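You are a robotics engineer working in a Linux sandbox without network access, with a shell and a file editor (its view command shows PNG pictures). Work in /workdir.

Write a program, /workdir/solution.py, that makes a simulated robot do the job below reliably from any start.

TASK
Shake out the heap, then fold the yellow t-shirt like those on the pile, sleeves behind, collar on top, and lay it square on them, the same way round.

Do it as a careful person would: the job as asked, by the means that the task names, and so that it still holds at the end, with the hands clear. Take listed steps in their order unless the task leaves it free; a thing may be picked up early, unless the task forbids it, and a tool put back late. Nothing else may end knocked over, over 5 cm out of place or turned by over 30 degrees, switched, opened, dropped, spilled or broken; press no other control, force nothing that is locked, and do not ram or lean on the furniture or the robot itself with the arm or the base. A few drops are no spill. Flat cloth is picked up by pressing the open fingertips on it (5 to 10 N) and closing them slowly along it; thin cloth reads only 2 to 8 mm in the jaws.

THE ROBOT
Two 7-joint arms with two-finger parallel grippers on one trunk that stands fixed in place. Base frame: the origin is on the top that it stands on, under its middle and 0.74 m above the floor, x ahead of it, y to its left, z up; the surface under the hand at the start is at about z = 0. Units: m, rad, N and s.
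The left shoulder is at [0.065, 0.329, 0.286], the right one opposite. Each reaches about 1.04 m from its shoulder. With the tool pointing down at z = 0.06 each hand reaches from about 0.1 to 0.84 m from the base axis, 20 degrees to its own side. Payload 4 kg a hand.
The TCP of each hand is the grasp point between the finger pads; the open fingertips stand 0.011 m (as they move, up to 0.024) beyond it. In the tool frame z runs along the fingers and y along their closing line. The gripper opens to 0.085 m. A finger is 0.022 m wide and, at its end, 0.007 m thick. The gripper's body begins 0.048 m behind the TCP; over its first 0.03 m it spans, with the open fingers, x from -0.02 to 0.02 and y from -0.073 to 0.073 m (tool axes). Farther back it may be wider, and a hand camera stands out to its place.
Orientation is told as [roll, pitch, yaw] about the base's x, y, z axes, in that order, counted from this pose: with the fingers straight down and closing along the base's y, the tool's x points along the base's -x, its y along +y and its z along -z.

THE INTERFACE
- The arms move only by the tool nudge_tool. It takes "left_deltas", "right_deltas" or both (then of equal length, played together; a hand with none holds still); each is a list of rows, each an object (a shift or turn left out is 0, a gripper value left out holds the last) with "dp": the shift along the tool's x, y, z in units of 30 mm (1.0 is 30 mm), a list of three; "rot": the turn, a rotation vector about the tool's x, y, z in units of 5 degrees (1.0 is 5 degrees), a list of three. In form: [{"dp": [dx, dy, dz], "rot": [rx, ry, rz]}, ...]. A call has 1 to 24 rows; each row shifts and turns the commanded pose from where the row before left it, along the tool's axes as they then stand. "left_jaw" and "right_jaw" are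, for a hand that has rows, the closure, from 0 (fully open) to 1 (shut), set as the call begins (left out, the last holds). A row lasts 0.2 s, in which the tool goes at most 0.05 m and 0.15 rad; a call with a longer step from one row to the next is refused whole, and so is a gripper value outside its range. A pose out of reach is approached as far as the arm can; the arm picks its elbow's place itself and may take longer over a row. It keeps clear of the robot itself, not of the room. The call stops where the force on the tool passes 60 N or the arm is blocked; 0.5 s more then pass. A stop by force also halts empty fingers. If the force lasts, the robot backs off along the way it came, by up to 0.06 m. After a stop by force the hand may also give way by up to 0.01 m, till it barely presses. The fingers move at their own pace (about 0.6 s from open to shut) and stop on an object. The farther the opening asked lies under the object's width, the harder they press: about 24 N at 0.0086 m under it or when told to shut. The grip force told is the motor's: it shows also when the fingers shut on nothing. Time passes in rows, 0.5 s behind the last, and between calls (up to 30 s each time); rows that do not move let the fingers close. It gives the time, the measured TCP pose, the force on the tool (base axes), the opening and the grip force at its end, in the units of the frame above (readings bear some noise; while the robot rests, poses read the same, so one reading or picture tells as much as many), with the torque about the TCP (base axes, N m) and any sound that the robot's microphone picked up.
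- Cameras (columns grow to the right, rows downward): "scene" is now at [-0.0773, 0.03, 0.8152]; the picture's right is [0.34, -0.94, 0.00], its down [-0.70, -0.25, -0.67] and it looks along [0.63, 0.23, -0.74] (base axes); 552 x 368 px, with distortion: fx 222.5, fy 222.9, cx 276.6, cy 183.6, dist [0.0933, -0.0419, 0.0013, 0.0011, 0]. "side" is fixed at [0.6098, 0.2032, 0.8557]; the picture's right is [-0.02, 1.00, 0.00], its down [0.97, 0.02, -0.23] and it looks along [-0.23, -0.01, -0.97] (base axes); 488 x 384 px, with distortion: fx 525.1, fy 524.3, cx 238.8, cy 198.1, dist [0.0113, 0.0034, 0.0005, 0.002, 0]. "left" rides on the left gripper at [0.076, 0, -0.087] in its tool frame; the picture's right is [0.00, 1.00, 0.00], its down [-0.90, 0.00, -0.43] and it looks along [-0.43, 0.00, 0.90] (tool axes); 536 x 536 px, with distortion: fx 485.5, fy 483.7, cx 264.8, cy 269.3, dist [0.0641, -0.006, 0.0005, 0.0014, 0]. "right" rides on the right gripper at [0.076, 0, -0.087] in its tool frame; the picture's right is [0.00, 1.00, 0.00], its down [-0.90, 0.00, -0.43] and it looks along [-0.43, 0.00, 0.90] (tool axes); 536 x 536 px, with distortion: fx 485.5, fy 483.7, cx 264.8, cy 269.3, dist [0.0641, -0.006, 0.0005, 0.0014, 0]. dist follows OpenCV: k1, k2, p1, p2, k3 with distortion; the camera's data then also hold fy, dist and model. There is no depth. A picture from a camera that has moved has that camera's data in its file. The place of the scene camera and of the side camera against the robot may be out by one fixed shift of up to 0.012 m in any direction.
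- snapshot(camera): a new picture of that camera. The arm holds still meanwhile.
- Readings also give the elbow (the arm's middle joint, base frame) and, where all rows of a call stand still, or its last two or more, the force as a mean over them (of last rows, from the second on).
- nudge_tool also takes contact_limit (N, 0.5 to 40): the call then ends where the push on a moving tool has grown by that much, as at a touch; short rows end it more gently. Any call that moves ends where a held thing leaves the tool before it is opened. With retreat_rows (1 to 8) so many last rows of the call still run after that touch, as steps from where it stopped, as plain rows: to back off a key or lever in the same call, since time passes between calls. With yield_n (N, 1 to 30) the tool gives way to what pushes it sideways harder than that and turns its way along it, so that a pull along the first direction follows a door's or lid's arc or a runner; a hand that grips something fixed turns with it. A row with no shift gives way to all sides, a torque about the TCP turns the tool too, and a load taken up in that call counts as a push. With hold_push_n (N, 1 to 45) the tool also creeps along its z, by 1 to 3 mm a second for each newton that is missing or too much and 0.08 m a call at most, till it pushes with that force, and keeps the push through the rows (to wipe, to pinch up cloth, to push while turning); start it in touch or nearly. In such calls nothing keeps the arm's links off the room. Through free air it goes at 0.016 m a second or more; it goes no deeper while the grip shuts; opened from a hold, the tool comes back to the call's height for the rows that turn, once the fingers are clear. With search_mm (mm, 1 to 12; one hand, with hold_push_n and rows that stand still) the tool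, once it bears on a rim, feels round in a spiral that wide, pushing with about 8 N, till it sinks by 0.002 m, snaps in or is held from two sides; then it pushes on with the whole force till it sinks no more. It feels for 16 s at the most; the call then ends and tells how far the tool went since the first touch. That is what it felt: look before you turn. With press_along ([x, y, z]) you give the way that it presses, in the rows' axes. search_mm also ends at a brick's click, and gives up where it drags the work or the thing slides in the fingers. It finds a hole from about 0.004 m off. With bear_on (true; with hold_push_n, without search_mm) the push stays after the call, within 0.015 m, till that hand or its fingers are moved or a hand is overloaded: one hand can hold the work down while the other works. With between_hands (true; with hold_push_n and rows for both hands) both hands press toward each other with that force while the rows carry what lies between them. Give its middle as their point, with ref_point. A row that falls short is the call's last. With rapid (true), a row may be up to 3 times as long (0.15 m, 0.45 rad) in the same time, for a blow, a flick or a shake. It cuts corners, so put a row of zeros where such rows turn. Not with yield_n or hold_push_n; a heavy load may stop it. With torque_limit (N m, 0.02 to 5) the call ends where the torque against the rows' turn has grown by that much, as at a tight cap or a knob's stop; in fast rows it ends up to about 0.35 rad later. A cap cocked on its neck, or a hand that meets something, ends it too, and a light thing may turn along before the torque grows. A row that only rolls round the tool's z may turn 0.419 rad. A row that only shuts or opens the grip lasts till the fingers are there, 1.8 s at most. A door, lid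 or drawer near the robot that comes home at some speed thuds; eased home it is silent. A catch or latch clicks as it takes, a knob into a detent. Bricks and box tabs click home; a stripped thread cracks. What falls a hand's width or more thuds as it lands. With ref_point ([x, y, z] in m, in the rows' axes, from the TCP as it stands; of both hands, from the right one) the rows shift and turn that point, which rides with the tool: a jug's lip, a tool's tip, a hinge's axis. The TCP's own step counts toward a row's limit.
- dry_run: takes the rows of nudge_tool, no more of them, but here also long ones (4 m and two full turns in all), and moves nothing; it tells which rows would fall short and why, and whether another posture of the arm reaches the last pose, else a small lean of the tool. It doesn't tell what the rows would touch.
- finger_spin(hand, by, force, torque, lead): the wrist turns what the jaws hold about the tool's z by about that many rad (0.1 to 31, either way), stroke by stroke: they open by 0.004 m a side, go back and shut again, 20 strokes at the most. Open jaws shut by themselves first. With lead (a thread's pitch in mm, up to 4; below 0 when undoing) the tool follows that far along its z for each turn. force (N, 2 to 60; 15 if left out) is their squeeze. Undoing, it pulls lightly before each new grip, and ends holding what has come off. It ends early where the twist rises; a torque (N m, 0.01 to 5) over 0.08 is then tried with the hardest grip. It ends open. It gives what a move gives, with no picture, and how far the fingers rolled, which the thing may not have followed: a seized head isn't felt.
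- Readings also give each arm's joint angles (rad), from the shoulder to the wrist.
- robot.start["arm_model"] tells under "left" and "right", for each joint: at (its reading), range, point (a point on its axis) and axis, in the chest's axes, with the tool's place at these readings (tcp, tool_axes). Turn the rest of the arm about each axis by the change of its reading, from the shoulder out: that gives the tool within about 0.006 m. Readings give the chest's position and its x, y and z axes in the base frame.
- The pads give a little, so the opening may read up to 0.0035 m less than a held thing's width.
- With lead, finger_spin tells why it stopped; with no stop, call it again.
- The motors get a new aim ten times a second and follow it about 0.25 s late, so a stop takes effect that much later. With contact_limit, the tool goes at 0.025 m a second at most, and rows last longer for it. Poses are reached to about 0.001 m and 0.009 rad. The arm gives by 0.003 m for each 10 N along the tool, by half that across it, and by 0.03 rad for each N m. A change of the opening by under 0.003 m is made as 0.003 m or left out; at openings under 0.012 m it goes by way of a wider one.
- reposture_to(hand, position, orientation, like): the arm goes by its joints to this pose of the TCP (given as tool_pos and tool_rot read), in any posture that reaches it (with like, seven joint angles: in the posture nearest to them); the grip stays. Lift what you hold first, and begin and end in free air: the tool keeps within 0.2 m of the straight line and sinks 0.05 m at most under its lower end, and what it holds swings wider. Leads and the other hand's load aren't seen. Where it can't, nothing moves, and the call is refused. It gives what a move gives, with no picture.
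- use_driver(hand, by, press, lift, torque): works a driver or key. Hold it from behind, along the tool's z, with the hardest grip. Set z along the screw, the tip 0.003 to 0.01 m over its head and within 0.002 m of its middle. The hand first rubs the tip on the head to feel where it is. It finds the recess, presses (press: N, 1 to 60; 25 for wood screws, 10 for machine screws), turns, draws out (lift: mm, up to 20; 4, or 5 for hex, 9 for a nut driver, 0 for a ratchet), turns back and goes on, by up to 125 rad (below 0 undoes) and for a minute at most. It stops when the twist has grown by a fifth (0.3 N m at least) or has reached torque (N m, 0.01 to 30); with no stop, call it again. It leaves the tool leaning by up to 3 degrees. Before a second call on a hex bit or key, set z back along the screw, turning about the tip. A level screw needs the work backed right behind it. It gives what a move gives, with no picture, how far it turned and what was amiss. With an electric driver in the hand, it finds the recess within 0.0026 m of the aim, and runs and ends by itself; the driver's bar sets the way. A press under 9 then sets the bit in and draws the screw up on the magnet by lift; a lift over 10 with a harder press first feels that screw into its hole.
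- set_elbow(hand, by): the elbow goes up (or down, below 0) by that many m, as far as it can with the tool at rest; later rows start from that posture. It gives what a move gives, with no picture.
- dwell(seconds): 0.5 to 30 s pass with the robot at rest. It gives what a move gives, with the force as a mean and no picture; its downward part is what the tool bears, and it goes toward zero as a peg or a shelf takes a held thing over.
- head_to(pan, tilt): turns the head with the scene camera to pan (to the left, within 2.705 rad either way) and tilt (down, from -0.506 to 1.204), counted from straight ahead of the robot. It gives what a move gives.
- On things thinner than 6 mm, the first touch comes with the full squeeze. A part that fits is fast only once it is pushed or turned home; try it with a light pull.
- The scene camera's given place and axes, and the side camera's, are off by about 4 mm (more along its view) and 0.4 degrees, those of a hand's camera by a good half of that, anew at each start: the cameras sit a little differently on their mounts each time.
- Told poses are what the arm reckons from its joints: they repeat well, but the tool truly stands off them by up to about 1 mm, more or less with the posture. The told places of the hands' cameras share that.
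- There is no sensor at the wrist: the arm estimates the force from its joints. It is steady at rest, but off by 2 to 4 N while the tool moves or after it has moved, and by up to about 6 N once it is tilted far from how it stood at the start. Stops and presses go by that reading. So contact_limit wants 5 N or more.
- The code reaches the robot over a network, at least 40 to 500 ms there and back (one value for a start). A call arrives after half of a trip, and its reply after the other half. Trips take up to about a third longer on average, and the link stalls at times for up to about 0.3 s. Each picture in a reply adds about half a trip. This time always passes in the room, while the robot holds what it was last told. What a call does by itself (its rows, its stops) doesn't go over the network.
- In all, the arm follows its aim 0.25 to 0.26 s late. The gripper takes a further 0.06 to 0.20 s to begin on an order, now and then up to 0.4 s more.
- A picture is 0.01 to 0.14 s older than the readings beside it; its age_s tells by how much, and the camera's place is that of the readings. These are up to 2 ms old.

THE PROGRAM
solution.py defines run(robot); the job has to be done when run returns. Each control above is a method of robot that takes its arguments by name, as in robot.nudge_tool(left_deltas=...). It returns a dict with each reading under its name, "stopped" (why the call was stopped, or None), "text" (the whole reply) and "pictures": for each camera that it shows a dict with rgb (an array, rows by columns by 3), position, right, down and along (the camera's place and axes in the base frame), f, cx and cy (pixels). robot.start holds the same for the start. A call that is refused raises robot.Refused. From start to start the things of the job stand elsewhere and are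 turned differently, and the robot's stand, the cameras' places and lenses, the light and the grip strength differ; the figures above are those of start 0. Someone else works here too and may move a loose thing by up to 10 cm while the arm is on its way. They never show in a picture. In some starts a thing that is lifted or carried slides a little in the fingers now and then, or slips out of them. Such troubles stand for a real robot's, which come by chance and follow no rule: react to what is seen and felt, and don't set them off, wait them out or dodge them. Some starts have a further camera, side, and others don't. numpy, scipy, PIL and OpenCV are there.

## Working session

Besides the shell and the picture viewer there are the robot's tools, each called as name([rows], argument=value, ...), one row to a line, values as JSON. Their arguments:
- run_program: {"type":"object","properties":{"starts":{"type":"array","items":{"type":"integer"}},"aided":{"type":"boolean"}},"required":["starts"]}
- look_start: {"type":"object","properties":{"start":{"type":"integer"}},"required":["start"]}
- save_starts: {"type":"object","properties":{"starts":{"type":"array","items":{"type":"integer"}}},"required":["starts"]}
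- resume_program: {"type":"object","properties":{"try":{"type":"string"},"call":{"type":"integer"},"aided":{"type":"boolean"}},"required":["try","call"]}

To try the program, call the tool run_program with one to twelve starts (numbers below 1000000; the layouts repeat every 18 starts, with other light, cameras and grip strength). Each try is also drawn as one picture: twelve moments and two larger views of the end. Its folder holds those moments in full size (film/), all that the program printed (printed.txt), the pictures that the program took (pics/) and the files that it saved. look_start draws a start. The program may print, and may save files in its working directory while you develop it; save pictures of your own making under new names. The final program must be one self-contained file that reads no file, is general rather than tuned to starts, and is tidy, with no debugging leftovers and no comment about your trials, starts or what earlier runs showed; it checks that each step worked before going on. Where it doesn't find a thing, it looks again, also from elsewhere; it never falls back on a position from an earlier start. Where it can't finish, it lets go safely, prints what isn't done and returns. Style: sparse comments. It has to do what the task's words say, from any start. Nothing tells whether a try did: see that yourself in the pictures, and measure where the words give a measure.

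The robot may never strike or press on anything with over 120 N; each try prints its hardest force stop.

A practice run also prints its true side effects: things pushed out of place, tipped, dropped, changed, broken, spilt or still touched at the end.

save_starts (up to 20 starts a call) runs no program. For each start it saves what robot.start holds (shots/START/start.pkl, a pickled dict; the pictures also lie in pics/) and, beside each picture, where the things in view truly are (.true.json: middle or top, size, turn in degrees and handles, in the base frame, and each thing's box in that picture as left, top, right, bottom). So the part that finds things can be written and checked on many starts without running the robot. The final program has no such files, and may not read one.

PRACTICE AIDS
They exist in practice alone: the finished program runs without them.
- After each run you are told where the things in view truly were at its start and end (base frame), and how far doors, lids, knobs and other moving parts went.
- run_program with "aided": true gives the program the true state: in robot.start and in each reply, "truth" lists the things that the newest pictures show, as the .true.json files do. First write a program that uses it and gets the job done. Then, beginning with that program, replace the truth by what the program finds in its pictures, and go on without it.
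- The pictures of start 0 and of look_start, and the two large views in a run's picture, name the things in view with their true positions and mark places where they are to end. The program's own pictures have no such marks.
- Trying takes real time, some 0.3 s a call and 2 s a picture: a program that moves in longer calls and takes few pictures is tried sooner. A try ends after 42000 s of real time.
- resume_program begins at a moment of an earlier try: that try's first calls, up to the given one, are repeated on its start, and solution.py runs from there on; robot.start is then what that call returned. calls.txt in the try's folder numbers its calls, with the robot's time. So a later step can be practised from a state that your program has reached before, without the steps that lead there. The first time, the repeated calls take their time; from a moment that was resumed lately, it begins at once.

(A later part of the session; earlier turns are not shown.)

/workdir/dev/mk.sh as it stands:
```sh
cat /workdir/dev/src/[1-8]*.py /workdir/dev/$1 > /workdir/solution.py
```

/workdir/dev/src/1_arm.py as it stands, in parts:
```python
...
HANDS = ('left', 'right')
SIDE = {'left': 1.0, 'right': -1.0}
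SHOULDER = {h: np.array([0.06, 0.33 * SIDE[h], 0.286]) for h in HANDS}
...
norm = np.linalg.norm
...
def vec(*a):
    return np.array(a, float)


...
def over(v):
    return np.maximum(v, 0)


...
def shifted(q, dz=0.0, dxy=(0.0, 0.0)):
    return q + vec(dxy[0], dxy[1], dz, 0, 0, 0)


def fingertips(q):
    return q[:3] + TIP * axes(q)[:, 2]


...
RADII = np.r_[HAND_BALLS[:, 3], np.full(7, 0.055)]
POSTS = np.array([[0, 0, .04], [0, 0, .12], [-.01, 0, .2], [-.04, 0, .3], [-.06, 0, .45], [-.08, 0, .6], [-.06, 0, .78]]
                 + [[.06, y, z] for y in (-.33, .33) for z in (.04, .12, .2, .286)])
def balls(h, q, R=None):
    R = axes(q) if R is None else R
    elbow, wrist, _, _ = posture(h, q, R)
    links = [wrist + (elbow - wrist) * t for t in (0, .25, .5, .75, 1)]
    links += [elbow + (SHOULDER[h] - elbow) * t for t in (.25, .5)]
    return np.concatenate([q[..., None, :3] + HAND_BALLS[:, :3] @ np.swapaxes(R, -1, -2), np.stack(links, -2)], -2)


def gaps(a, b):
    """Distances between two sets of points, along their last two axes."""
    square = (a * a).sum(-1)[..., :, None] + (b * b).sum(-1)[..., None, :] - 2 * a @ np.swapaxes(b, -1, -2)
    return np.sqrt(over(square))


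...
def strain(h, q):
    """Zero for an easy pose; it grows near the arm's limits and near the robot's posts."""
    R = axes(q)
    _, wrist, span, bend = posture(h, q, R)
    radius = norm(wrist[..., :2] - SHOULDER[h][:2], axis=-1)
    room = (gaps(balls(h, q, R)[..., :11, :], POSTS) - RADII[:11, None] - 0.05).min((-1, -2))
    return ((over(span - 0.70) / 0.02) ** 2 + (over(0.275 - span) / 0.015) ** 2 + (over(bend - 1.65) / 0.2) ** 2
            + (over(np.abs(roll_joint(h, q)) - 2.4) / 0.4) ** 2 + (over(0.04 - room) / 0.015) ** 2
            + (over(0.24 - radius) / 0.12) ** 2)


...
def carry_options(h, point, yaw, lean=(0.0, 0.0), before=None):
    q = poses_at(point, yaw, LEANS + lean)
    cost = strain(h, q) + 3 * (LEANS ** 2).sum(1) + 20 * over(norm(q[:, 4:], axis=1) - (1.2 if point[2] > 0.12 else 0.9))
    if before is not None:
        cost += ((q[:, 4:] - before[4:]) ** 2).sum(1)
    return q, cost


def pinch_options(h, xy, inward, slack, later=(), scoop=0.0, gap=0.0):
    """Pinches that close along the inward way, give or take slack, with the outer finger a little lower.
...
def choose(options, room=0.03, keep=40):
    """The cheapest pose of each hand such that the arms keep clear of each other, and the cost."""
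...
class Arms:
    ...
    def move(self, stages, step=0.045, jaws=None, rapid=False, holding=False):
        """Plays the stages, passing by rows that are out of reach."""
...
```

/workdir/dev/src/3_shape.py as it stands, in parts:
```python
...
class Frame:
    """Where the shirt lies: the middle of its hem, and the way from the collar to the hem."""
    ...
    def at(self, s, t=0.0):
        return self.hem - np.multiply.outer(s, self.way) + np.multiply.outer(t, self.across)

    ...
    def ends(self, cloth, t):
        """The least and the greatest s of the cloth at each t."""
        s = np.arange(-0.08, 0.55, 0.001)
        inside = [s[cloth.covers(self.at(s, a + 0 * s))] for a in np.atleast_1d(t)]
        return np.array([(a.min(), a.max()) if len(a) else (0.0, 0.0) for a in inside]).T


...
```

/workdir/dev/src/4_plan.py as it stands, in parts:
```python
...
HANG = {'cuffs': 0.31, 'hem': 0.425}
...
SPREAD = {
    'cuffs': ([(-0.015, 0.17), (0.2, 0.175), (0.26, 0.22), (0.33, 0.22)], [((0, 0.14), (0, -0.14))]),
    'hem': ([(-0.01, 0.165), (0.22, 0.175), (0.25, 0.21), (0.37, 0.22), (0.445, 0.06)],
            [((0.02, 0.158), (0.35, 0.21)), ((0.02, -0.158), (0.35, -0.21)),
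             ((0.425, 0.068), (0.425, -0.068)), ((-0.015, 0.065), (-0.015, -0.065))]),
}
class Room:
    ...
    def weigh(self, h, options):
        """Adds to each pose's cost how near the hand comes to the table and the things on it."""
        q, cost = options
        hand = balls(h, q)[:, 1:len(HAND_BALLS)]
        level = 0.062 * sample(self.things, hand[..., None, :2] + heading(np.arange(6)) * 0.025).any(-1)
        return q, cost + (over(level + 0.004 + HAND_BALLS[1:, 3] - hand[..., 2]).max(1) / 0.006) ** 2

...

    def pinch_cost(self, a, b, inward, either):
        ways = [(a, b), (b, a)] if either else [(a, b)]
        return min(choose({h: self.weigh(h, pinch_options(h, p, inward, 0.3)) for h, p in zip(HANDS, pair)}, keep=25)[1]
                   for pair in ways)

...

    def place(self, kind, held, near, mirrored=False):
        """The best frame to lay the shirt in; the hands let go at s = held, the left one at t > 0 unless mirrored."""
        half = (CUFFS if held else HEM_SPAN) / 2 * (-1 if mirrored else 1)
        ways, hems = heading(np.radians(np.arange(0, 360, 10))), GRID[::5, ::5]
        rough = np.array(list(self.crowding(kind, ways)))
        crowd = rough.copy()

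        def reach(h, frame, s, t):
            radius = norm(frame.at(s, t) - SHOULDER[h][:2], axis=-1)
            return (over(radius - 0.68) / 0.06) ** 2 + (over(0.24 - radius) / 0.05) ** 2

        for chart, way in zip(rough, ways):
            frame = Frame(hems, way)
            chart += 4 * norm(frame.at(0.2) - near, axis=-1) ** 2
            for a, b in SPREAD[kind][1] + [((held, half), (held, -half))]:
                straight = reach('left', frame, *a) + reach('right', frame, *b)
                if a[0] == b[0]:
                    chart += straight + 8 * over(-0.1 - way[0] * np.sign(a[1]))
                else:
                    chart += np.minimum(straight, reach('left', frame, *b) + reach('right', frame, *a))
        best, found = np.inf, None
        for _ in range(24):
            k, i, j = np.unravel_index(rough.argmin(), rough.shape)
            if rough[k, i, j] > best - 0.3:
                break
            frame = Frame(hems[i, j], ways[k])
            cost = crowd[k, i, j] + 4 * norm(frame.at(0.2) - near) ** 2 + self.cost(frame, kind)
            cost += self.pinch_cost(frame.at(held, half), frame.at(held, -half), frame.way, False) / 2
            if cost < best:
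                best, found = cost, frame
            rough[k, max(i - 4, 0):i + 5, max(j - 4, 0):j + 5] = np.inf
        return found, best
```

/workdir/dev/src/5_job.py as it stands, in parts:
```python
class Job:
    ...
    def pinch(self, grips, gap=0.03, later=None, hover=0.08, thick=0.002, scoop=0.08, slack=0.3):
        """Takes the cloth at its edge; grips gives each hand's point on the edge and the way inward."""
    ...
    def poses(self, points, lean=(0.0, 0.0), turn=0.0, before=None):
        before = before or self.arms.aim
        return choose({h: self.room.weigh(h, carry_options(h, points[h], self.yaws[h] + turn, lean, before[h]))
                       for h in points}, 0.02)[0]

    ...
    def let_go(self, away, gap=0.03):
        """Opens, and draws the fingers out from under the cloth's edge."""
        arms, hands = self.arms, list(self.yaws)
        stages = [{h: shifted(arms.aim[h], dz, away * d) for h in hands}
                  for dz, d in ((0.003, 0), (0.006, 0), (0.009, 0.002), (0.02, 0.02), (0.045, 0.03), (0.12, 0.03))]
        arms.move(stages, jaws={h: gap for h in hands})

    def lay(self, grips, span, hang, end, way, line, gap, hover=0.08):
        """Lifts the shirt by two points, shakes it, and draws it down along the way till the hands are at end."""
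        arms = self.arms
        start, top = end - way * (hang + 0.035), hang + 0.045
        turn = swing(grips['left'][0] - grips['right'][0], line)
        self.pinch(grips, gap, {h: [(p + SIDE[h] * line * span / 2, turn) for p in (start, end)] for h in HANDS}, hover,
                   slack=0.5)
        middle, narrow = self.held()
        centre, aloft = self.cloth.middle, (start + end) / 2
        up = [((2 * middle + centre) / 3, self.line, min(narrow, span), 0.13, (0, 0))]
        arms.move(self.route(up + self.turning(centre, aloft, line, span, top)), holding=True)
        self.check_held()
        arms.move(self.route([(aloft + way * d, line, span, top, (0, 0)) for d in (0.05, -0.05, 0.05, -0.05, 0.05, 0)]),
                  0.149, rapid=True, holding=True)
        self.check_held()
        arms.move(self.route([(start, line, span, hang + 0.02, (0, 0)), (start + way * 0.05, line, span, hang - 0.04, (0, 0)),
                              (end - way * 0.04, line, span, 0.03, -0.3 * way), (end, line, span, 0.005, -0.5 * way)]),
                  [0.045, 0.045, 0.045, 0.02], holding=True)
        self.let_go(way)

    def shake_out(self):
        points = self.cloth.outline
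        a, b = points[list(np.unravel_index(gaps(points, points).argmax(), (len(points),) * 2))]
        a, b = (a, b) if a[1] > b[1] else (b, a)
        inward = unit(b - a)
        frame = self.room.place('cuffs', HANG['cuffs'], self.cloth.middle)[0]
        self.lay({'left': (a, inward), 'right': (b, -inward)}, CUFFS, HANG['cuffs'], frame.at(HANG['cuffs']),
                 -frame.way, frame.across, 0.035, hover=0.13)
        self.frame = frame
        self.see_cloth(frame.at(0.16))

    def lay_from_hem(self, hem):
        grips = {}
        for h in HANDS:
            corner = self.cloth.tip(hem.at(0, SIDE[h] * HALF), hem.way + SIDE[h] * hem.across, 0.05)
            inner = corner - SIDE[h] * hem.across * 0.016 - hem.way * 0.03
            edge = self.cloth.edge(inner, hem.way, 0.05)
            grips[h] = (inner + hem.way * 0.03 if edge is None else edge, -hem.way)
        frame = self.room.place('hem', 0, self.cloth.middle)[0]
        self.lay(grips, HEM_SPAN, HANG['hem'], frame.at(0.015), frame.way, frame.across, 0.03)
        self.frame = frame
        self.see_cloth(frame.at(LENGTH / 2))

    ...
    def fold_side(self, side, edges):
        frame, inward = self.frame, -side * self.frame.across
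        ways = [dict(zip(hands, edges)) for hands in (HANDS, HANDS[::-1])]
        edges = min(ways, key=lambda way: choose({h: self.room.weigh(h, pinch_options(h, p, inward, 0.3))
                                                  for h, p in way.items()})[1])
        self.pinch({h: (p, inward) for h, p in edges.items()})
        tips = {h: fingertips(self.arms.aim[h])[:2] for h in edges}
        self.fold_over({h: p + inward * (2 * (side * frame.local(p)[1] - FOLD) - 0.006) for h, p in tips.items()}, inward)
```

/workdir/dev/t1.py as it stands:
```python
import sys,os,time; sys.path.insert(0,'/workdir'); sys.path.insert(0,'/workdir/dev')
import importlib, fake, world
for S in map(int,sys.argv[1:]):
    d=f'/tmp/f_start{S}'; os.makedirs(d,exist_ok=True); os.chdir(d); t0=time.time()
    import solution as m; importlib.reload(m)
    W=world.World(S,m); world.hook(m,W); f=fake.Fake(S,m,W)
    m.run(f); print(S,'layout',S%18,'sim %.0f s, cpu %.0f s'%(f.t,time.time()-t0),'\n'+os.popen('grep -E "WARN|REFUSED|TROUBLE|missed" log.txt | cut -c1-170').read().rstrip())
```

```bash
cd /workdir/dev; grep -v "snap" /tmp/f_start46/log.txt | cut -c1-170 | sed 's/ F\[[^]]*\]//' | head -190
```

```text
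1 [2.9|0] nudge survey/look/travel 11 
      l [0.3194, 0.5252, 0.4742] [200, 24, -5] w0.085 q[-0.84, -0.13, 0.16, 1.53, -0.39, 1.58, 0.63]
      r [0.3798, -0.2231, 0.4717] [-150, 15, 20] w0.085 q[-1.14, -0.25, -0.79, 1.55, -0.6, 1.62, 0.81]
2 [4.9|0] repos survey/look/raise_elbows 0 
      l [0.3194, 0.5252, 0.4742] [200, 24, -5] w0.085 q[-0.84, -0.13, 0.16, 1.53, -0.39, 1.58, 0.63]
      r [0.3804, -0.2234, 0.4715] [-150, 15, 20] w0.085 q[0.04, -0.17, 0.03, 1.57, -0.34, 1.46, 0.5]
   truth [0.595, 0.055, 0.032] [[0.517, 0.068, 0.001], [0.589, 0.06, 0.001], [0.622, -0.052, 0.001], [0.558, 0.142, 0.001]] [0.672, 0.015, 0.005] 0.21 0.111
6 [8.0|1] nudge see_pile/look/travel 12 
      l [0.3221, -0.1525, 0.386] [117, 12, -31] w0.085 q[0.32, 0.29, -0.91, 1.54, 0.25, 0.85, -0.16]
      r [0.3616, -0.3555, 0.3951] [-165, 17, 23] w0.085 q[-0.26, -0.14, 0.29, 1.82, -0.46, 1.42, 0.88]
7 [10.0|1] repos see_pile/look/raise_elbows 0 
      l [0.3221, -0.1525, 0.386] [117, 12, -31] w0.085 q[0.99, 0.18, -0.03, 1.57, -0.14, 0.84, 0.15]
      r [0.3616, -0.3555, 0.3951] [-165, 17, 23] w0.085 q[-0.26, -0.14, 0.29, 1.82, -0.46, 1.42, 0.88]
# pile [ 0.33640176 -0.23502625] [0.95079638 0.30981647] 0.05181203007518796 0.21814892206870207 0.18172094405822878
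10 [11.7|2] nudge spread/see_cloth/look/travel 5 
      l [0.5669, 0.1195, 0.4677] [154, 23, -18] w0.085 q[0.51, 0.23, 0.31, 1.22, -0.3, 1.25, 0.26]
      r [0.5689, -0.0828, 0.4677] [-148, 22, 27] w0.085 q[0.16, 0.25, -0.15, 1.24, -0.33, 1.16, 0.32]
13 [13.2|2] nudge spread/shake_out/lay/pinch/travel 4 
      l [0.5561, 0.146, 0.1557] [199, 2, -4] w0.03500000000000001 q[0.57, 0.64, 0.41, 1.51, -0.37, 1.02, -0.37]
      r [0.6262, -0.0559, 0.1556] [-147, -3, 4] w0.03500000000000001 q[0.39, 0.9, -0.05, 0.94, -0.04, 1.32, 0.17]
16 [14.9|2] nudge spread/shake_out/lay/pinch 5 
      l [0.5561, 0.146, 0.0287] [199, 1, -4] w0.03500000000000001 q[0.52, 0.83, 0.33, 1.61, -0.47, 0.73, -0.27]
      r [0.6263, -0.0558, 0.0286] [-147, -3, 4] w0.03500000000000001 q[0.39, 1.04, -0.05, 1.07, -0.04, 1.05, 0.19]
17 [16.6|3] nudge spread/shake_out/lay/pinch 5 
      l [0.5617, 0.1294, 0.0287] [199, 1, -4] w0.03500000000000001 q[0.54, 0.85, 0.34, 1.57, -0.47, 0.75, -0.31]
      r [0.6205, -0.0393, 0.0286] [-147, -3, 4] w0.03500000000000001 q[0.42, 1.05, -0.05, 1.06, -0.04, 1.05, 0.16]
18 [17.5|3] nudge spread/shake_out/lay/pinch 1 
      l [0.5617, 0.1294, 0.0287] [199, 1, -4] w0.003 q[0.54, 0.85, 0.34, 1.57, -0.47, 0.75, -0.31]
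      r [0.6205, -0.0393, 0.0286] [-147, -3, 4] w0.003 q[0.42, 1.05, -0.05, 1.06, -0.04, 1.05, 0.16]
19 [23.0|3] nudge spread/shake_out/lay 24 
      l [0.4945, 0.2494, 0.3808] [120, 0, 0] w0.003 q[0.36, 0.31, 0.27, 1.26, -0.08, 1.58, 0.94]
      r [0.1482, 0.0489, 0.3808] [-226, 0, 0] w0.003 q[1.21, 0.19, -0.17, 1.42, 0.03, 1.54, -2.17]
20 [24.9|3] nudge spread/shake_out/lay 6 
      l [0.4945, 0.2493, 0.3808] [120, 0, 0] w0.003 q[0.34, 0.31, 0.24, 1.26, -0.07, 1.58, 0.93]
      r [0.1482, 0.0489, 0.3808] [-226, 0, 0] w0.003 q[1.13, 0.19, -0.26, 1.42, 0.05, 1.54, -2.19]
21 [29.0|3] nudge spread/shake_out/lay 17 
      l [0.4024, 0.406, 0.0336] [120, 14, -18] w0.003 q[-0.9, 0.69, -0.45, 2.28, -0.6, 0.21, 2.19]
      r [0.0616, 0.197, 0.0314] [-226, 1, 3] w0.003 q[1.46, 0.82, -0.19, 1.6, 0.23, 0.69, -2.56]
22 [31.1|3] nudge spread/shake_out/lay/let_go 7 
      l [0.3875, 0.4319, 0.1535] [120, 14, -18] w0.03 q[-0.92, 0.33, -0.32, 2.17, -0.48, 0.7, 2.04]
      r [0.0467, 0.2231, 0.1513] [-226, 1, 3] w0.03 q[1.47, 0.69, -0.23, 1.39, 0.18, 1.03, -2.53]
23 [35.2|3] nudge spread/shake_out/see_cloth/look/travel 17 
      l [0.3408, 0.2996, 0.4738] [151, 15, -27] w0.085 q[-0.5, -0.2, -0.0, 1.64, -0.54, 1.67, 0.94]
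      r [0.2961, 0.0839, 0.4683] [-118, 12, 30] w0.085 q[0.9, 0.01, -0.07, 1.48, -0.13, 1.11, 0.14]
26 [36.9|5] nudge spread/lay_from_hem/lay/pinch/travel 5 
      l [0.5055, 0.1099, 0.1054] [210, -2, 4] w0.03 q[0.3, 0.73, -0.3, 1.53, 0.28, 1.0, -1.23]
      r [0.2634, -0.0299, 0.1053] [-150, -2, 4] w0.03 q[0.9, 0.42, -0.01, 2.11, -0.13, 0.59, -0.28]
29 [38.4|5] nudge spread/lay_from_hem/lay/pinch 4 
      l [0.5055, 0.1099, 0.0284] [210, -2, 4] w0.03 q[0.32, 0.85, -0.27, 1.58, 0.33, 0.83, -1.27]
      r [0.2633, -0.0299, 0.0284] [-150, -2, 4] w0.03 q[0.88, 0.61, -0.04, 2.17, -0.15, 0.34, -0.24]
30 [40.1|5] nudge spread/lay_from_hem/lay/pinch 5 
      l [0.498, 0.1229, 0.0284] [210, -2, 4] w0.03 q[0.3, 0.83, -0.26, 1.63, 0.33, 0.8, -1.26]
      r [0.2558, -0.0169, 0.0284] [-150, -2, 4] w0.03 q[0.92, 0.62, -0.03, 2.15, -0.16, 0.35, -0.27]
31 [41.0|5] nudge spread/lay_from_hem/lay/pinch 1 
      l [0.498, 0.1229, 0.0284] [210, -2, 4] w0.003 q[0.3, 0.83, -0.26, 1.63, 0.33, 0.8, -1.26]
      r [0.2558, -0.0169, 0.0284] [-150, -2, 4] w0.003 q[0.92, 0.62, -0.03, 2.15, -0.16, 0.35, -0.27]
32 [45.3|5] nudge spread/lay_from_hem/lay 18 
      l [0.4429, 0.2075, 0.4976] [250, 14, 0] w0.003 q[0.02, 0.1, -0.41, 1.18, 0.14, 1.65, -1.62]
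      r [0.3483, -0.0632, 0.4976] [-110, 7, 7] w0.003 q[0.93, 0.1, 0.23, 1.16, -0.04, 1.72, 0.51]
33 [47.2|5] nudge spread/lay_from_hem/lay 6 
      l [0.443, 0.2075, 0.4976] [250, 14, 0] w0.003 q[-0.12, 0.11, -0.58, 1.18, 0.16, 1.65, -1.64]
      r [0.3483, -0.0632, 0.4976] [-110, 7, 7] w0.003 q[1.01, 0.1, 0.32, 1.16, -0.05, 1.72, 0.52]
34 [52.5|5] nudge spread/lay_from_hem/lay 23 
      l [0.6673, 0.1249, 0.0328] [250, -6, 10] w0.003 q[0.28, 1.24, -0.38, 0.68, 0.47, 1.45, -1.76]
      r [0.5754, -0.1428, 0.0321] [-110, -20, 10] w0.003 q[0.3, 1.08, 0.21, 1.07, -0.42, 1.36, 1.21]
35 [54.6|5] nudge spread/lay_from_hem/lay/let_go 7 
      l [0.692, 0.116, 0.1519] [250, -6, 10] w0.03 q[0.38, 1.28, 0.0, 0.14, 0.12, 1.87, -1.57]
      r [0.6036, -0.1531, 0.1521] [-110, -20, 10] w0.03 q[0.26, 1.01, 0.22, 0.8, -0.39, 1.68, 1.13]
36 [56.5|5] nudge spread/lay_from_hem/see_cloth/look/travel 6 
      l [0.4, 0.1392, 0.4695] [145, 21, -21] w0.085 q[-0.15, -0.16, -0.37, 1.6, -0.35, 1.25, 0.41]
      r [0.4037, -0.0715, 0.4687] [-136, 18, 32] w0.085 q[0.59, -0.11, 0.19, 1.64, -0.39, 1.12, 0.46]
# flat
39 [60.6|5] nudge retry/<lambda>/fold_side/pinch/travel 17  WARN clearance -0.009
      l [0.6592, 0.1358, 0.1063] [160, 3, -6] w0.03 q[0.14, 0.9, -0.28, 1.16, 0.15, 1.02, -0.03]
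      r [0.3788, 0.2896, 0.1068] [-37, -11, 3] w0.03 q[0.98, 1.26, -0.19, 0.33, -0.01, 1.61, 1.44]
42 [62.1|5] nudge retry/<lambda>/fold_side/pinch 4 
      l [0.6592, 0.1358, 0.0293] [160, 3, -6] w0.03 q[0.14, 1.0, -0.26, 1.21, 0.17, 0.87, -0.03]
      r [0.3789, 0.2896, 0.0298] [-37, -11, 3] w0.03 q[0.98, 1.31, -0.19, 0.46, -0.01, 1.43, 1.46]
43 [63.8|5] nudge retry/<lambda>/fold_side/pinch 5 
      l [0.6541, 0.1217, 0.0293] [160, 3, -6] w0.03 q[0.17, 1.0, -0.25, 1.22, 0.17, 0.86, -0.06]
      r [0.3737, 0.2756, 0.0298] [-37, -11, 3] w0.03 q[0.96, 1.25, -0.19, 0.61, -0.01, 1.35, 1.47]
44 [64.7|5] nudge retry/<lambda>/fold_side/pinch 1 
      l [0.6541, 0.1217, 0.0293] [160, 3, -6] w0.003 q[0.17, 1.0, -0.25, 1.22, 0.17, 0.86, -0.06]
      r [0.3737, 0.2756, 0.0298] [-37, -11, 3] w0.003 q[0.96, 1.25, -0.19, 0.61, -0.01, 1.35, 1.47]
45 [67.8|6] nudge retry/<lambda>/fold_side/fold_over 12 
      l [0.629, 0.0467, 0.0382] [160, 10, 27] w0.003 q[0.71, 1.17, 0.07, 0.86, 0.43, 1.3, -0.48]
      r [0.3086, 0.1104, 0.0397] [-37, 10, 27] w0.003 q[0.87, 0.7, -0.16, 2.15, 0.09, -0.18, 1.44]
46 [69.9|6] nudge retry/<lambda>/fold_side/fold_over/let_go 7 
      l [0.6187, 0.0186, 0.1582] [160, 10, 27] w0.03 q[0.74, 1.07, 0.06, 0.68, 0.41, 1.58, -0.39]
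      r [0.2983, 0.0823, 0.1597] [-37, 10, 27] w0.03 q[0.69, 0.37, -0.35, 2.14, 0.09, 0.16, 1.42]
47 [71.6|6] nudge refit/see_cloth/look/travel 5 
      l [0.3993, 0.1399, 0.4695] [145, 21, -21] w0.085 q[0.25, -0.16, -0.06, 1.61, -0.26, 1.23, 0.33]
      r [0.404, -0.0709, 0.4687] [-136, 18, 32] w0.085 q[-0.02, -0.1, -0.34, 1.62, -0.48, 1.15, 0.54]
# frame [ 0.63 -0.01] -20.1 moved [ 0.2 -0. ] 
#  sides [93 93 94 92 94 93 93 93 93 94] [157 159 161 161 162 164 168 206 208 174] 
#  ends [0 2 1 1 1] [418 431 420 432 417]
50 [73.5|6] nudge retry/<lambda>/fold_side/pinch/travel 6 
      l [0.2406, -0.0773, 0.1055] [160, 2, 4] w0.03 q[0.89, 0.66, -0.46, 1.73, 0.41, 0.92, -1.19]
      r [0.5604, -0.1412, 0.1055] [-200, 2, 4] w0.03 q[0.26, 0.71, -0.1, 1.53, 0.0, 0.86, -0.69]
53 [75.0|6] nudge retry/<lambda>/fold_side/pinch 4 
      l [0.2405, -0.0773, 0.0283] [160, 2, 4] w0.03 q[0.94, 0.79, -0.39, 1.78, 0.49, 0.74, -1.26]
      r [0.5604, -0.1412, 0.0285] [-200, 2, 4] w0.03 q[0.27, 0.83, -0.09, 1.58, 0.01, 0.68, -0.68]
54 [76.7|6] nudge retry/<lambda>/fold_side/pinch 5 
      l [0.2456, -0.0632, 0.0283] [160, 2, 4] w0.03 q[0.91, 0.77, -0.39, 1.82, 0.5, 0.71, -1.25]
      r [0.5655, -0.1271, 0.0284] [-200, 2, 4] w0.03 q[0.29, 0.85, -0.09, 1.54, 0.01, 0.7, -0.71]
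55 [77.6|6] nudge retry/<lambda>/fold_side/pinch 1 
      l [0.2456, -0.0632, 0.0283] [160, 2, 4] w0.003 q[0.91, 0.77, -0.39, 1.82, 0.5, 0.71, -1.25]
      r [0.5655, -0.1271, 0.0284] [-200, 2, 4] w0.003 q[0.29, 0.85, -0.09, 1.54, 0.01, 0.7, -0.71]
56 [80.7|6] nudge retry/<lambda>/fold_side/fold_over 12 
      l [0.3069, 0.1047, 0.0383] [160, -10, -27] w0.003 q[-0.29, 0.86, -0.81, 2.29, 0.41, 0.21, -0.37]
      r [0.5929, -0.0551, 0.0391] [-200, -10, -20] w0.003 q[0.6, 1.24, 0.09, 0.64, 0.12, 1.59, -0.92]
57 [82.8|6] nudge retry/<lambda>/fold_side/fold_over/let_go 7  WARN right hand out of reach row 7 0.010 0.05
      l [0.3172, 0.1329, 0.1583] [160, -10, -27] w0.03 q[-0.67, 0.67, -1.24, 2.18, 0.22, 0.65, -0.29]
      r [0.6106, -0.0245, 0.1531] [-200, -7, -19] w0.03 q[0.59, 1.28, -0.13, 0.18, 0.33, 1.97, -0.9]
58 [84.5|6] nudge refit/see_cloth/look/travel 5 
      l [0.3996, 0.1398, 0.4674] [145, 21, -21] w0.085 q[-1.41, 0.33, -2.16, 1.6, 0.25, 1.2, -0.13]
      r [0.4034, -0.0709, 0.4666] [-136, 18, 32] w0.085 q[-0.26, -0.11, -0.54, 1.62, -0.52, 1.16, 0.58]
59 [86.5|6] repos refit/see_cloth/look/raise_elbows 0 
      l [0.3996, 0.1397, 0.4674] [145, 21, -21] w0.085 q[0.35, -0.16, 0.02, 1.62, -0.24, 1.21, 0.3]
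      r [0.4034, -0.0709, 0.4666] [-136, 18, 32] w0.085 q[-0.26, -0.11, -0.54, 1.62, -0.52, 1.16, 0.58]
60 [88.5|6] repos refit/see_cloth/look/raise_elbows 0 
      l [0.3996, 0.1397, 0.4674] [145, 21, -21] w0.085 q[0.35, -0.16, 0.02, 1.62, -0.24, 1.21, 0.3]
      r [0.4034, -0.071, 0.4666] [-136, 18, 32] w0.085 q[0.41, -0.1, 0.03, 1.64, -0.42, 1.12, 0.49]
# frame [ 0.63 -0.01] -20.0 moved [0.2 0. ] 
#  sides [93 93 94 92 92 93 93 93 93 94] [93 93 95 94 94 94 93 93 95 93] 
#  ends [0 2 1 1 1] [418 431 420 432 417]
63 [90.2|7] nudge retry/cross/shoulders/pinch/travel 5 
      l [0.274, 0.2034, 0.1079] [233, -12, -23] w0.03500000000000001 q[0.12, 0.38, 0.14, 2.37, -0.7, 0.75, -0.31]
      r [0.2209, 0.0669, 0.1056] [-110, 4, -2] w0.03500000000000001 q[0.99, 0.58, -0.36, 1.85, 0.39, 0.79, -0.36]
66 [91.7|7] nudge retry/cross/shoulders/pinch 4 
      l [0.2739, 0.2034, 0.033] [233, -12, -23] w0.03500000000000001 q[0.02, 0.64, 0.0, 2.42, -0.97, 0.5, 0.02]
      r [0.2209, 0.0669, 0.0306] [-110, 4, -2] w0.03500000000000001 q[1.05, 0.72, -0.28, 1.91, 0.48, 0.59, -0.45]
67 [93.4|7] nudge retry/cross/shoulders/pinch 5 
      l [0.2903, 0.1974, 0.033] [233, -12, -23] w0.03500000000000001 q[0.05, 0.64, 0.02, 2.37, -0.94, 0.54, -0.04]
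      r [0.2373, 0.0609, 0.0306] [-110, 4, -2] w0.03500000000000001 q[1.01, 0.72, -0.28, 1.91, 0.49, 0.59, -0.42]
68 [94.3|7] nudge retry/cross/shoulders/pinch 1 
      l [0.2903, 0.1974, 0.033] [233, -12, -23] w0.003 q[0.05, 0.64, 0.02, 2.37, -0.94, 0.54, -0.04]
      r [0.2373, 0.0609, 0.0306] [-110, 4, -2] w0.003 q[1.01, 0.72, -0.28, 1.91, 0.49, 0.59, -0.42]
69 [98.6|7] nudge retry/cross/fold_over 18 
      l [0.6299, 0.0651, 0.0436] [233, -12, -2] w0.003 q[0.5, 1.17, 0.39, 0.77, -0.46, 1.45, -1.13]
      r [0.5881, -0.0707, 0.0434] [-110, -25, 19] w0.003 q[0.05, 1.28, -0.63, 0.78, 0.15, 1.49, 0.82]
70 [100.7|7] nudge retry/cross/fold_over/let_go 7 
      l [0.6579, 0.0549, 0.1636] [233, -12, -2] w0.03 q[0.4, 1.27, 0.39, 0.12, -0.49, 1.94, -1.31]
      r [0.6163, -0.081, 0.1634] [-110, -25, 19] w0.03 q[0.11, 1.24, -0.64, 0.42, 0.13, 1.85, 0.8]
71 [102.4|7] nudge see_cloth/look/travel 5 
      l [0.5101, 0.0986, 0.4695] [149, 22, -20] w0.085 q[0.53, 0.11, 0.2, 1.35, -0.24, 1.21, 0.24]
      r [0.5103, -0.1071, 0.4696] [-147, 21, 28] w0.085 q[-0.41, 0.15, -0.76, 1.4, -0.26, 1.13, 0.31]
72 [104.4|7] repos see_cloth/look/raise_elbows 0 
      l [0.5101, 0.0986, 0.4695] [149, 22, -20] w0.085 q[0.53, 0.11, 0.2, 1.35, -0.24, 1.21, 0.24]
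      r [0.5105, -0.1072, 0.4676] [-147, 21, 28] w0.085 q[0.2, 0.09, -0.04, 1.43, -0.41, 1.16, 0.43]
# packet -0.012999999999999942 0.20300000000000024 [-0.009 -0.009]
75 [106.7|7] nudge t2/pinch/travel 8 
      l [0.646, 0.059, 0.11] [70, -13, -6] w0.048 q[0.34, 1.15, -0.02, 0.56, -0.17, 1.6, 1.58]
      r [0.5983, -0.0715, 0.1095] [-299, -6, 9] w0.048 q[0.54, 0.91, 0.42, 1.15, -0.54, 1.24, -2.13]
78 [108.2|7] nudge t2/pinch 4 
      l [0.646, 0.059, 0.038] [70, -13, -6] w0.048 q[0.34, 1.22, -0.02, 0.65, -0.17, 1.45, 1.61]
      r [0.5983, -0.0715, 0.0375] [-299, -6, 9] w0.048 q[0.53, 1.0, 0.39, 1.21, -0.58, 1.1, -2.08]
79 [109.9|7] nudge t2/pinch 5 
      l [0.6234, 0.0672, 0.038] [70, -13, -6] w0.048 q[0.34, 1.14, -0.02, 0.83, -0.16, 1.34, 1.62]
      r [0.5757, -0.0634, 0.0375] [-299, -6, 9] w0.048 q[0.57, 0.96, 0.39, 1.29, -0.58, 1.05, -2.08]
80 [110.8|7] nudge t2/pinch 1 
      l [0.6234, 0.0672, 0.038] [70, -13, -6] w0.003 q[0.34, 1.14, -0.02, 0.83, -0.16, 1.34, 1.62]
      r [0.5757, -0.0634, 0.0375] [-299, -6, 9] w0.003 q[0.57, 0.96, 0.39, 1.29, -0.58, 1.05, -2.08]
81 [115.9|7] nudge t2 22 
      l [0.214, -0.203, 0.2806] [108, 0, -7] w0.003 q[1.25, 0.53, -0.03, 1.24, -0.02, 1.26, -0.02]
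      r [0.2572, -0.334, 0.2809] [-260, -7, 7] w0.003 q[0.71, -0.21, 0.74, 2.1, 0.02, 1.32, -1.41]
83 [119.2|8] nudge t2 13 
      l [0.3824, -0.1473, 0.0913] [108, -26, -18] w0.003 q[0.6, 0.95, -0.21, 1.23, -0.39, 1.14, 0.72]
      r [0.4255, -0.2781, 0.0898] [-260, -33, -4] w0.003 q[0.51, 0.92, 0.67, 1.52, -0.4, 1.46, -1.13]
85 [121.3|8] nudge t2/let_go 7 
      l [0.411, -0.138, 0.2112] [108, -26, -18] w0.04 q[0.57, 0.85, -0.2, 1.02, -0.38, 1.44, 0.61]
      r [0.454, -0.2688, 0.2098] [-260, -33, -4] w0.04 q[0.5, 0.8, 0.71, 1.29, -0.33, 1.78, -1.19]
86 [123.2|8] nudge look/travel 6 
      l [0.3233, -0.1543, 0.338] [117, 12, -32] w0.085 q[0.93, 0.21, -0.1, 1.69, -0.15, 0.67, 0.17]
      r [0.361, -0.3531, 0.3483] [-165, 16, 25] w0.085 q[0.17, -0.14, 0.68, 1.96, -0.44, 1.28, 0.9]
87 [125.2|8] repos look/raise_elbows 0 
      l [0.3233, -0.1543, 0.338] [117, 12, -32] w0.085 q[0.93, 0.21, -0.1, 1.69, -0.15, 0.67, 0.17]
      r [0.3607, -0.3529, 0.3462] [-165, 16, 25] w0.085 q[-0.59, -0.09, 0.02, 1.95, -0.53, 1.33, 1.01]
```

```bash
cd /workdir/dev/src; python3 - <<'E'
s=open('4_plan.py').read()
a=s.index('    def pinch_cost('); b=s.index('    def place(')
s=s[:a]+'''    def pinch_cost(self, points, inward):
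        """How hard it is to pinch at each hand's point; arms that would cross count as hard."""
        cost = choose({h: self.weigh(h, pinch_options(h, p, inward, 0.3)) for h, p in points.items()}, keep=25)[1]
        if len(points) == 2:
            paths = [np.linspace(SHOULDER[h][:2], points[h], 30) for h in HANDS]
            cost += 4 * (gaps(*paths).min() < 0.03)
        return cost

    def share(self, points, inward):
        """The best way to share out the points among the hands."""
        return min((dict(zip(hands, points)) for hands in (HANDS, HANDS[::-1])), key=lambda way: self.pinch_cost(way, inward))

    def cost(self, frame, kind):
        """How hard the arms would find the pinches on a shirt that lies there."""
        total = 0.0
        for a, b in SPREAD[kind][1]:
            points = [frame.at(*a), frame.at(*b)]
            if a[0] == b[0]:
                total += self.pinch_cost(dict(zip(HANDS, points)), frame.way)
            else:
                total += min(self.pinch_cost(dict(zip(hands, points)), frame.across) for hands in (HANDS, HANDS[::-1]))
        return total

'''+s[b:]
s=s.replace("cost += self.pinch_cost(frame.at(held, half), frame.at(held, -half), frame.way, False) / 2","cost += self.pinch_cost({h: frame.at(held, SIDE[h] * half) for h in HANDS}, frame.way) / 2")
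s=s.replace("def place(self, kind, held, near, mirrored=False):","def place(self, kind, held, like, mirrored=False):")
s=s.replace("        crowd = rough.copy()\n","        if like:\n            rough += [8 * norm(Frame(hems, w).at(0.2) - like.at(0.2), axis=-1) ** 2 + 1 - w @ like.way for w in ways]\n        crowd = rough.copy()\n")
s=s.replace("            chart += 4 * norm(frame.at(0.2) - near, axis=-1) ** 2\n","").replace(" + 4 * norm(frame.at(0.2) - near) ** 2","")
open('4_plan.py','w').write(s)
s=open('5_job.py').read()
s=s.replace("frame = self.room.place('cuffs', HANG['cuffs'], self.cloth.middle)[0]","frame = self.room.place('cuffs', HANG['cuffs'], self.room.place('hem', 0, None)[0])[0]")
s=s.replace("frame = self.room.place('hem', 0, self.cloth.middle)[0]","frame = self.room.place('hem', 0, hem)[0]")
a=s.index("        ways = [dict(zip(hands, edges))"); b=s.index("        self.pinch({h: (p, inward)")
s=s[:a]+"        edges = self.room.share(edges, inward)\n"+s[b:]
open('5_job.py','w').write(s)
E
cd ..; sed -i 's/^VARIANT=.*/VARIANT={28:"21",46:"2a",64:"2b",82:"2c",47:"21",65:"2a",83:"2c",43:"21",61:"sa",101:"h1",100:"s1",119:"ha"}/' x2.py; sh mk.sh x2.py; (python3 t1.py 28 46 64 82 47 65 > /tmp/a.txt &  python3 t1.py 83 43 61 101 100 119 > /tmp/b.txt; wait); cat /tmp/a.txt /tmp/b.txt
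```

```text
28 layout 10 sim 114 s, cpu 12 s 

46 layout 10 sim 104 s, cpu 13 s 
71 [100.1|13] nudge retry/cross/fold_over/let_go 7  WARN left hand out of reach row 6 0.006 0.04
72 [101.0|13] nudge retry/cross/fold_over/let_go 1  WARN left hand out of reach row 1 0.016 0.08
73 [101.9|13] nudge retry/cross/fold_over/let_go 1  WARN left hand out of reach row 1 0.016 0.08
74 [102.8|13] nudge retry/cross/fold_over/let_go 1  WARN left hand out of reach row 1 0.016 0.08
75 [103.7|13] nudge retry/cross/fold_over/let_go 1  WARN left hand out of reach row 1 0.016 0.08
# TROUBLE a pose is out of reach
64 layout 10 sim 104 s, cpu 12 s 
71 [100.1|12] nudge retry/cross/fold_over/let_go 7  WARN left hand out of reach row 6 0.006 0.04
72 [101.0|12] nudge retry/cross/fold_over/let_go 1  WARN left hand out of reach row 1 0.016 0.08
73 [101.9|12] nudge retry/cross/fold_over/let_go 1  WARN left hand out of reach row 1 0.016 0.08
74 [102.8|12] nudge retry/cross/fold_over/let_go 1  WARN left hand out of reach row 1 0.016 0.08
75 [103.7|12] nudge retry/cross/fold_over/let_go 1  WARN left hand out of reach row 1 0.016 0.08
# TROUBLE a pose is out of reach
82 layout 10 sim 104 s, cpu 11 s 
71 [100.1|10] nudge retry/cross/fold_over/let_go 7  WARN left hand out of reach row 6 0.006 0.04
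72 [101.0|10] nudge retry/cross/fold_over/let_go 1  WARN left hand out of reach row 1 0.016 0.08
73 [101.9|10] nudge retry/cross/fold_over/let_go 1  WARN left hand out of reach row 1 0.016 0.08
74 [102.8|10] nudge retry/cross/fold_over/let_go 1  WARN left hand out of reach row 1 0.016 0.08
75 [103.7|10] nudge retry/cross/fold_over/let_go 1  WARN left hand out of reach row 1 0.016 0.08
# TROUBLE a pose is out of reach
47 layout 11 sim 111 s, cpu 10 s 

65 layout 11 sim 128 s, cpu 11 s 

83 layout 11 sim 124 s, cpu 12 s 

43 layout 7 sim 111 s, cpu 10 s 
36 [55.3|6] nudge spread/lay_from_hem/lay/let_go 7  WARN left hand out of reach row 7 0.010 0.05
61 layout 7 sim 156 s, cpu 14 s 
36 [55.3|8] nudge spread/lay_from_hem/lay/let_go 7  WARN left hand out of reach row 7 0.010 0.05
101 layout 11 sim 136 s, cpu 11 s 

100 layout 10 sim 136 s, cpu 10 s 

119 layout 11 sim 152 s, cpu 11 s 
```

```bash
cd /workdir/dev/src; python3 - <<'E'
s=open('5_job.py').read()
a=s.index("        stages = [{h: shifted(arms.aim[h], dz, away * d)"); b=s.index("    def lay(")
s=s[:a]+'''        stages = [{h: shifted(arms.aim[h], dz, away * d) for h in hands}
                  for dz, d in ((0.003, 0), (0.006, 0), (0.009, 0.002), (0.02, 0.018))]
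        stages.append(self.poses({h: fingertips(stages[-1][h]) + vec(*away * 0.01, 0.06) for h in hands}, -0.2 * away))
        arms.move(stages, jaws={h: gap for h in hands})

'''+s[b:]
open('5_job.py','w').write(s)
s=open('4_plan.py').read()
s=s.replace('''            cost += self.pinch_cost({h: frame.at(held, SIDE[h] * half) for h in HANDS}, frame.way) / 2
''','''            ends = {h: vec(*frame.at(held, SIDE[h] * half), 0.005) for h in HANDS}
            lean = frame.way * (0.6 if held else -0.6)
            cost += 2 * choose({h: self.weigh(h, carry_options(h, ends[h], SIDE[h] * math.pi, lean)) for h in HANDS})[1]
''')
open('4_plan.py','w').write(s)
E
cd ..; sh mk.sh x2.py; (python3 t1.py 28 46 64 82 47 65 > /tmp/a.txt &  python3 t1.py 83 43 61 101 100 119 > /tmp/b.txt; wait); cat /tmp/a.txt /tmp/b.txt; for s in 28 47 43; do grep -m1 "# frame" /tmp/f_start$s/log.txt; grep -A2 "shake_out/lay 1" /tmp/f_start$s/log.txt | tail -2; done
```

```text
28 layout 10 sim 110 s, cpu 14 s 
77 [108.0|14] nudge retry/t1/let_go 11  WARN clearance -0.005
46 layout 10 sim 122 s, cpu 16 s 

64 layout 10 sim 121 s, cpu 14 s 
85 [117.3|14] nudge t2/let_go 11  WARN clearance 0.012
82 layout 10 sim 120 s, cpu 13 s 

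47 layout 11 sim 112 s, cpu 14 s 

65 layout 11 sim 126 s, cpu 12 s 

83 layout 11 sim 124 s, cpu 14 s 

43 layout 7 sim 114 s, cpu 11 s 
79 [111.6|11] nudge retry/t1/let_go 10  WARN clearance -0.006
61 layout 7 sim 157 s, cpu 12 s 
107 [149.9|12] nudge t2/let_go 10  WARN clearance 0.010
101 layout 11 sim 140 s, cpu 12 s 

100 layout 10 sim 136 s, cpu 14 s 
96 [134.4|13] nudge retry/t1/let_go 11  WARN clearance -0.005
119 layout 11 sim 154 s, cpu 13 s 

# frame [ 0.59  -0.019] -30.0 moved [0.2 0. ] 
      l [0.3694, 0.3851, 0.0337] [130, 12, -22] F[0, 0, 0] w0.003 q[-0.88, 0.68, -0.37, 2.33, -0.78, 0.29, 2.21]
      r [0.0579, 0.1297, 0.0326] [-230, 25, -29] F[0, 0, 0] w0.003 q[1.78, 1.1, -0.01, 1.16, 0.31, 1.49, -2.78]
# frame [ 0.63 -0.02] -20.1 moved [ 0.2 -0. ] 
      l [0.3964, 0.3648, 0.0332] [130, 18, -22] F[0, 0, 0] w0.003 q[-1.07, 0.81, -0.71, 2.39, -1.1, -0.0, 2.52]
      r [0.0957, 0.105, 0.0334] [-230, 5, -15] F[0, 0, 0] w0.003 q[1.54, 0.83, -0.02, 1.6, 0.12, 0.98, -2.5]
# frame [ 0.56  -0.029] -30.0 moved [0.2 0. ] 
      l [0.3393, 0.395, 0.0338] [130, 12, -22] F[0, 0, 0] w0.003 q[-0.65, 0.62, 0.06, 2.4, -1.16, 0.5, 2.7]
      r [0.0303, 0.1373, 0.0331] [-230, 18, -22] F[0, 0, 0] w0.003 q[1.65, 1.03, -0.27, 1.27, 0.44, 1.37, -2.91]
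```

```bash
cd /workdir/dev/src; python3 - <<'E'
s=open('5_job.py').read()
s=s.replace('''        stages.append(self.poses({h: fingertips(stages[-1][h]) + vec(*away * 0.01, 0.06) for h in hands}, -0.2 * away))
''','''        ease = np.linspace(1, 0, 6)
        above = {h: shifted(stages[-1][h], 0.06, away * 0.01) * np.c_[np.ones((6, 4)), ease, ease] for h in hands}
        stages.append(choose({h: (q, strain(h, q) + 1 - ease) for h, q in above.items()}, 0.02)[0])
''')
open('5_job.py','w').write(s)
s=open('1_arm.py').read()
s=s.replace("room = (gaps(balls(h, q, R)[..., :11, :], POSTS) - RADII[:11, None] - 0.05).min((-1, -2))","room = (gaps(balls(h, q, R), POSTS) - RADII[:, None] - 0.05).min((-1, -2))")
open('1_arm.py','w').write(s)
s=open('4_plan.py').read()
s=s.replace('''            return (over(radius - 0.68) / 0.06) ** 2 + (over(0.24 - radius) / 0.05) ** 2
''','''            behind = over(0.17 - frame.at(s, t)[..., 0])
            return (over(radius - 0.66) / 0.06) ** 2 + (over(0.26 - radius) / 0.05) ** 2 + (behind / 0.05) ** 2
''')
s=s.replace('''        crowd = rough.copy()
''','''        crowd = rough.copy()
''').replace("cost = crowd[k, i, j] + self.cost(frame, kind)","cost = (crowd[k, i, j] + rough[k, i, j]) / 2 + self.cost(frame, kind)")
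open('4_plan.py','w').write(s)
E
cd ..; sh mk.sh x2.py; (python3 t1.py 28 46 64 82 47 65 > /tmp/a.txt &  python3 t1.py 83 43 61 101 100 119 > /tmp/b.txt; wait); cat /tmp/a.txt /tmp/b.txt; for s in 28 47 43; do grep -m1 "# frame" /tmp/f_start$s/log.txt; grep -A2 "shake_out/lay 1" /tmp/f_start$s/log.txt | tail -2; done
```

```text
28 layout 10 sim 110 s, cpu 14 s 

46 layout 10 sim 119 s, cpu 12 s 

64 layout 10 sim 118 s, cpu 13 s 

82 layout 10 sim 120 s, cpu 12 s 

47 layout 11 sim 111 s, cpu 10 s 

65 layout 11 sim 124 s, cpu 10 s 
88 [120.3|10] nudge t2/let_go 6  WARN clearance 0.009
83 layout 11 sim 124 s, cpu 15 s 

43 layout 7 sim 106 s, cpu 10 s 

61 layout 7 sim 144 s, cpu 13 s 

101 layout 11 sim 135 s, cpu 12 s 

100 layout 10 sim 132 s, cpu 12 s 

119 layout 11 sim 149 s, cpu 12 s 
106 [144.5|12] nudge t2/let_go 6  WARN clearance 0.009
# frame [ 0.59  -0.029] -30.0 moved [0.2 0. ] 
      l [0.1487, 0.5256, 0.034] [180, 29, -14] F[0, 0, 0] w0.003 q[-1.38, 0.75, 0.56, 2.45, -1.1, 0.88, 2.97]
      r [0.154, 0.1226, 0.0335] [-180, 15, -7] F[0, 0, 0] w0.003 q[1.66, 0.8, 0.19, 1.71, 0.18, 0.77, -1.66]
# frame [ 0.63 -0.02] -20.1 moved [0.2 0. ] 
      l [0.397, 0.3141, 0.0336] [150, 11, -14] F[0, 0, 0] w0.003 q[-0.55, 0.64, -0.44, 2.38, -0.69, 0.04, 1.41]
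      r [0.1944, -0.0325, 0.0336] [-210, 18, -14] F[0, 0, 0] w0.003 q[1.75, 0.7, 0.4, 2.11, 0.17, 0.57, -2.09]
# frame [ 0.57  -0.039] -30.0 moved [0.2 0. ] 
      l [0.3598, 0.3242, 0.0333] [150, 4, -14] F[0, 0, 0] w0.003 q[-0.27, 0.57, -0.02, 2.38, -0.94, 0.31, 1.69]
      r [0.1572, -0.0226, 0.0335] [-210, 11, -14] F[0, 0, 0] w0.003 q[1.4, 0.67, -0.09, 2.06, 0.43, 0.69, -2.37]
```

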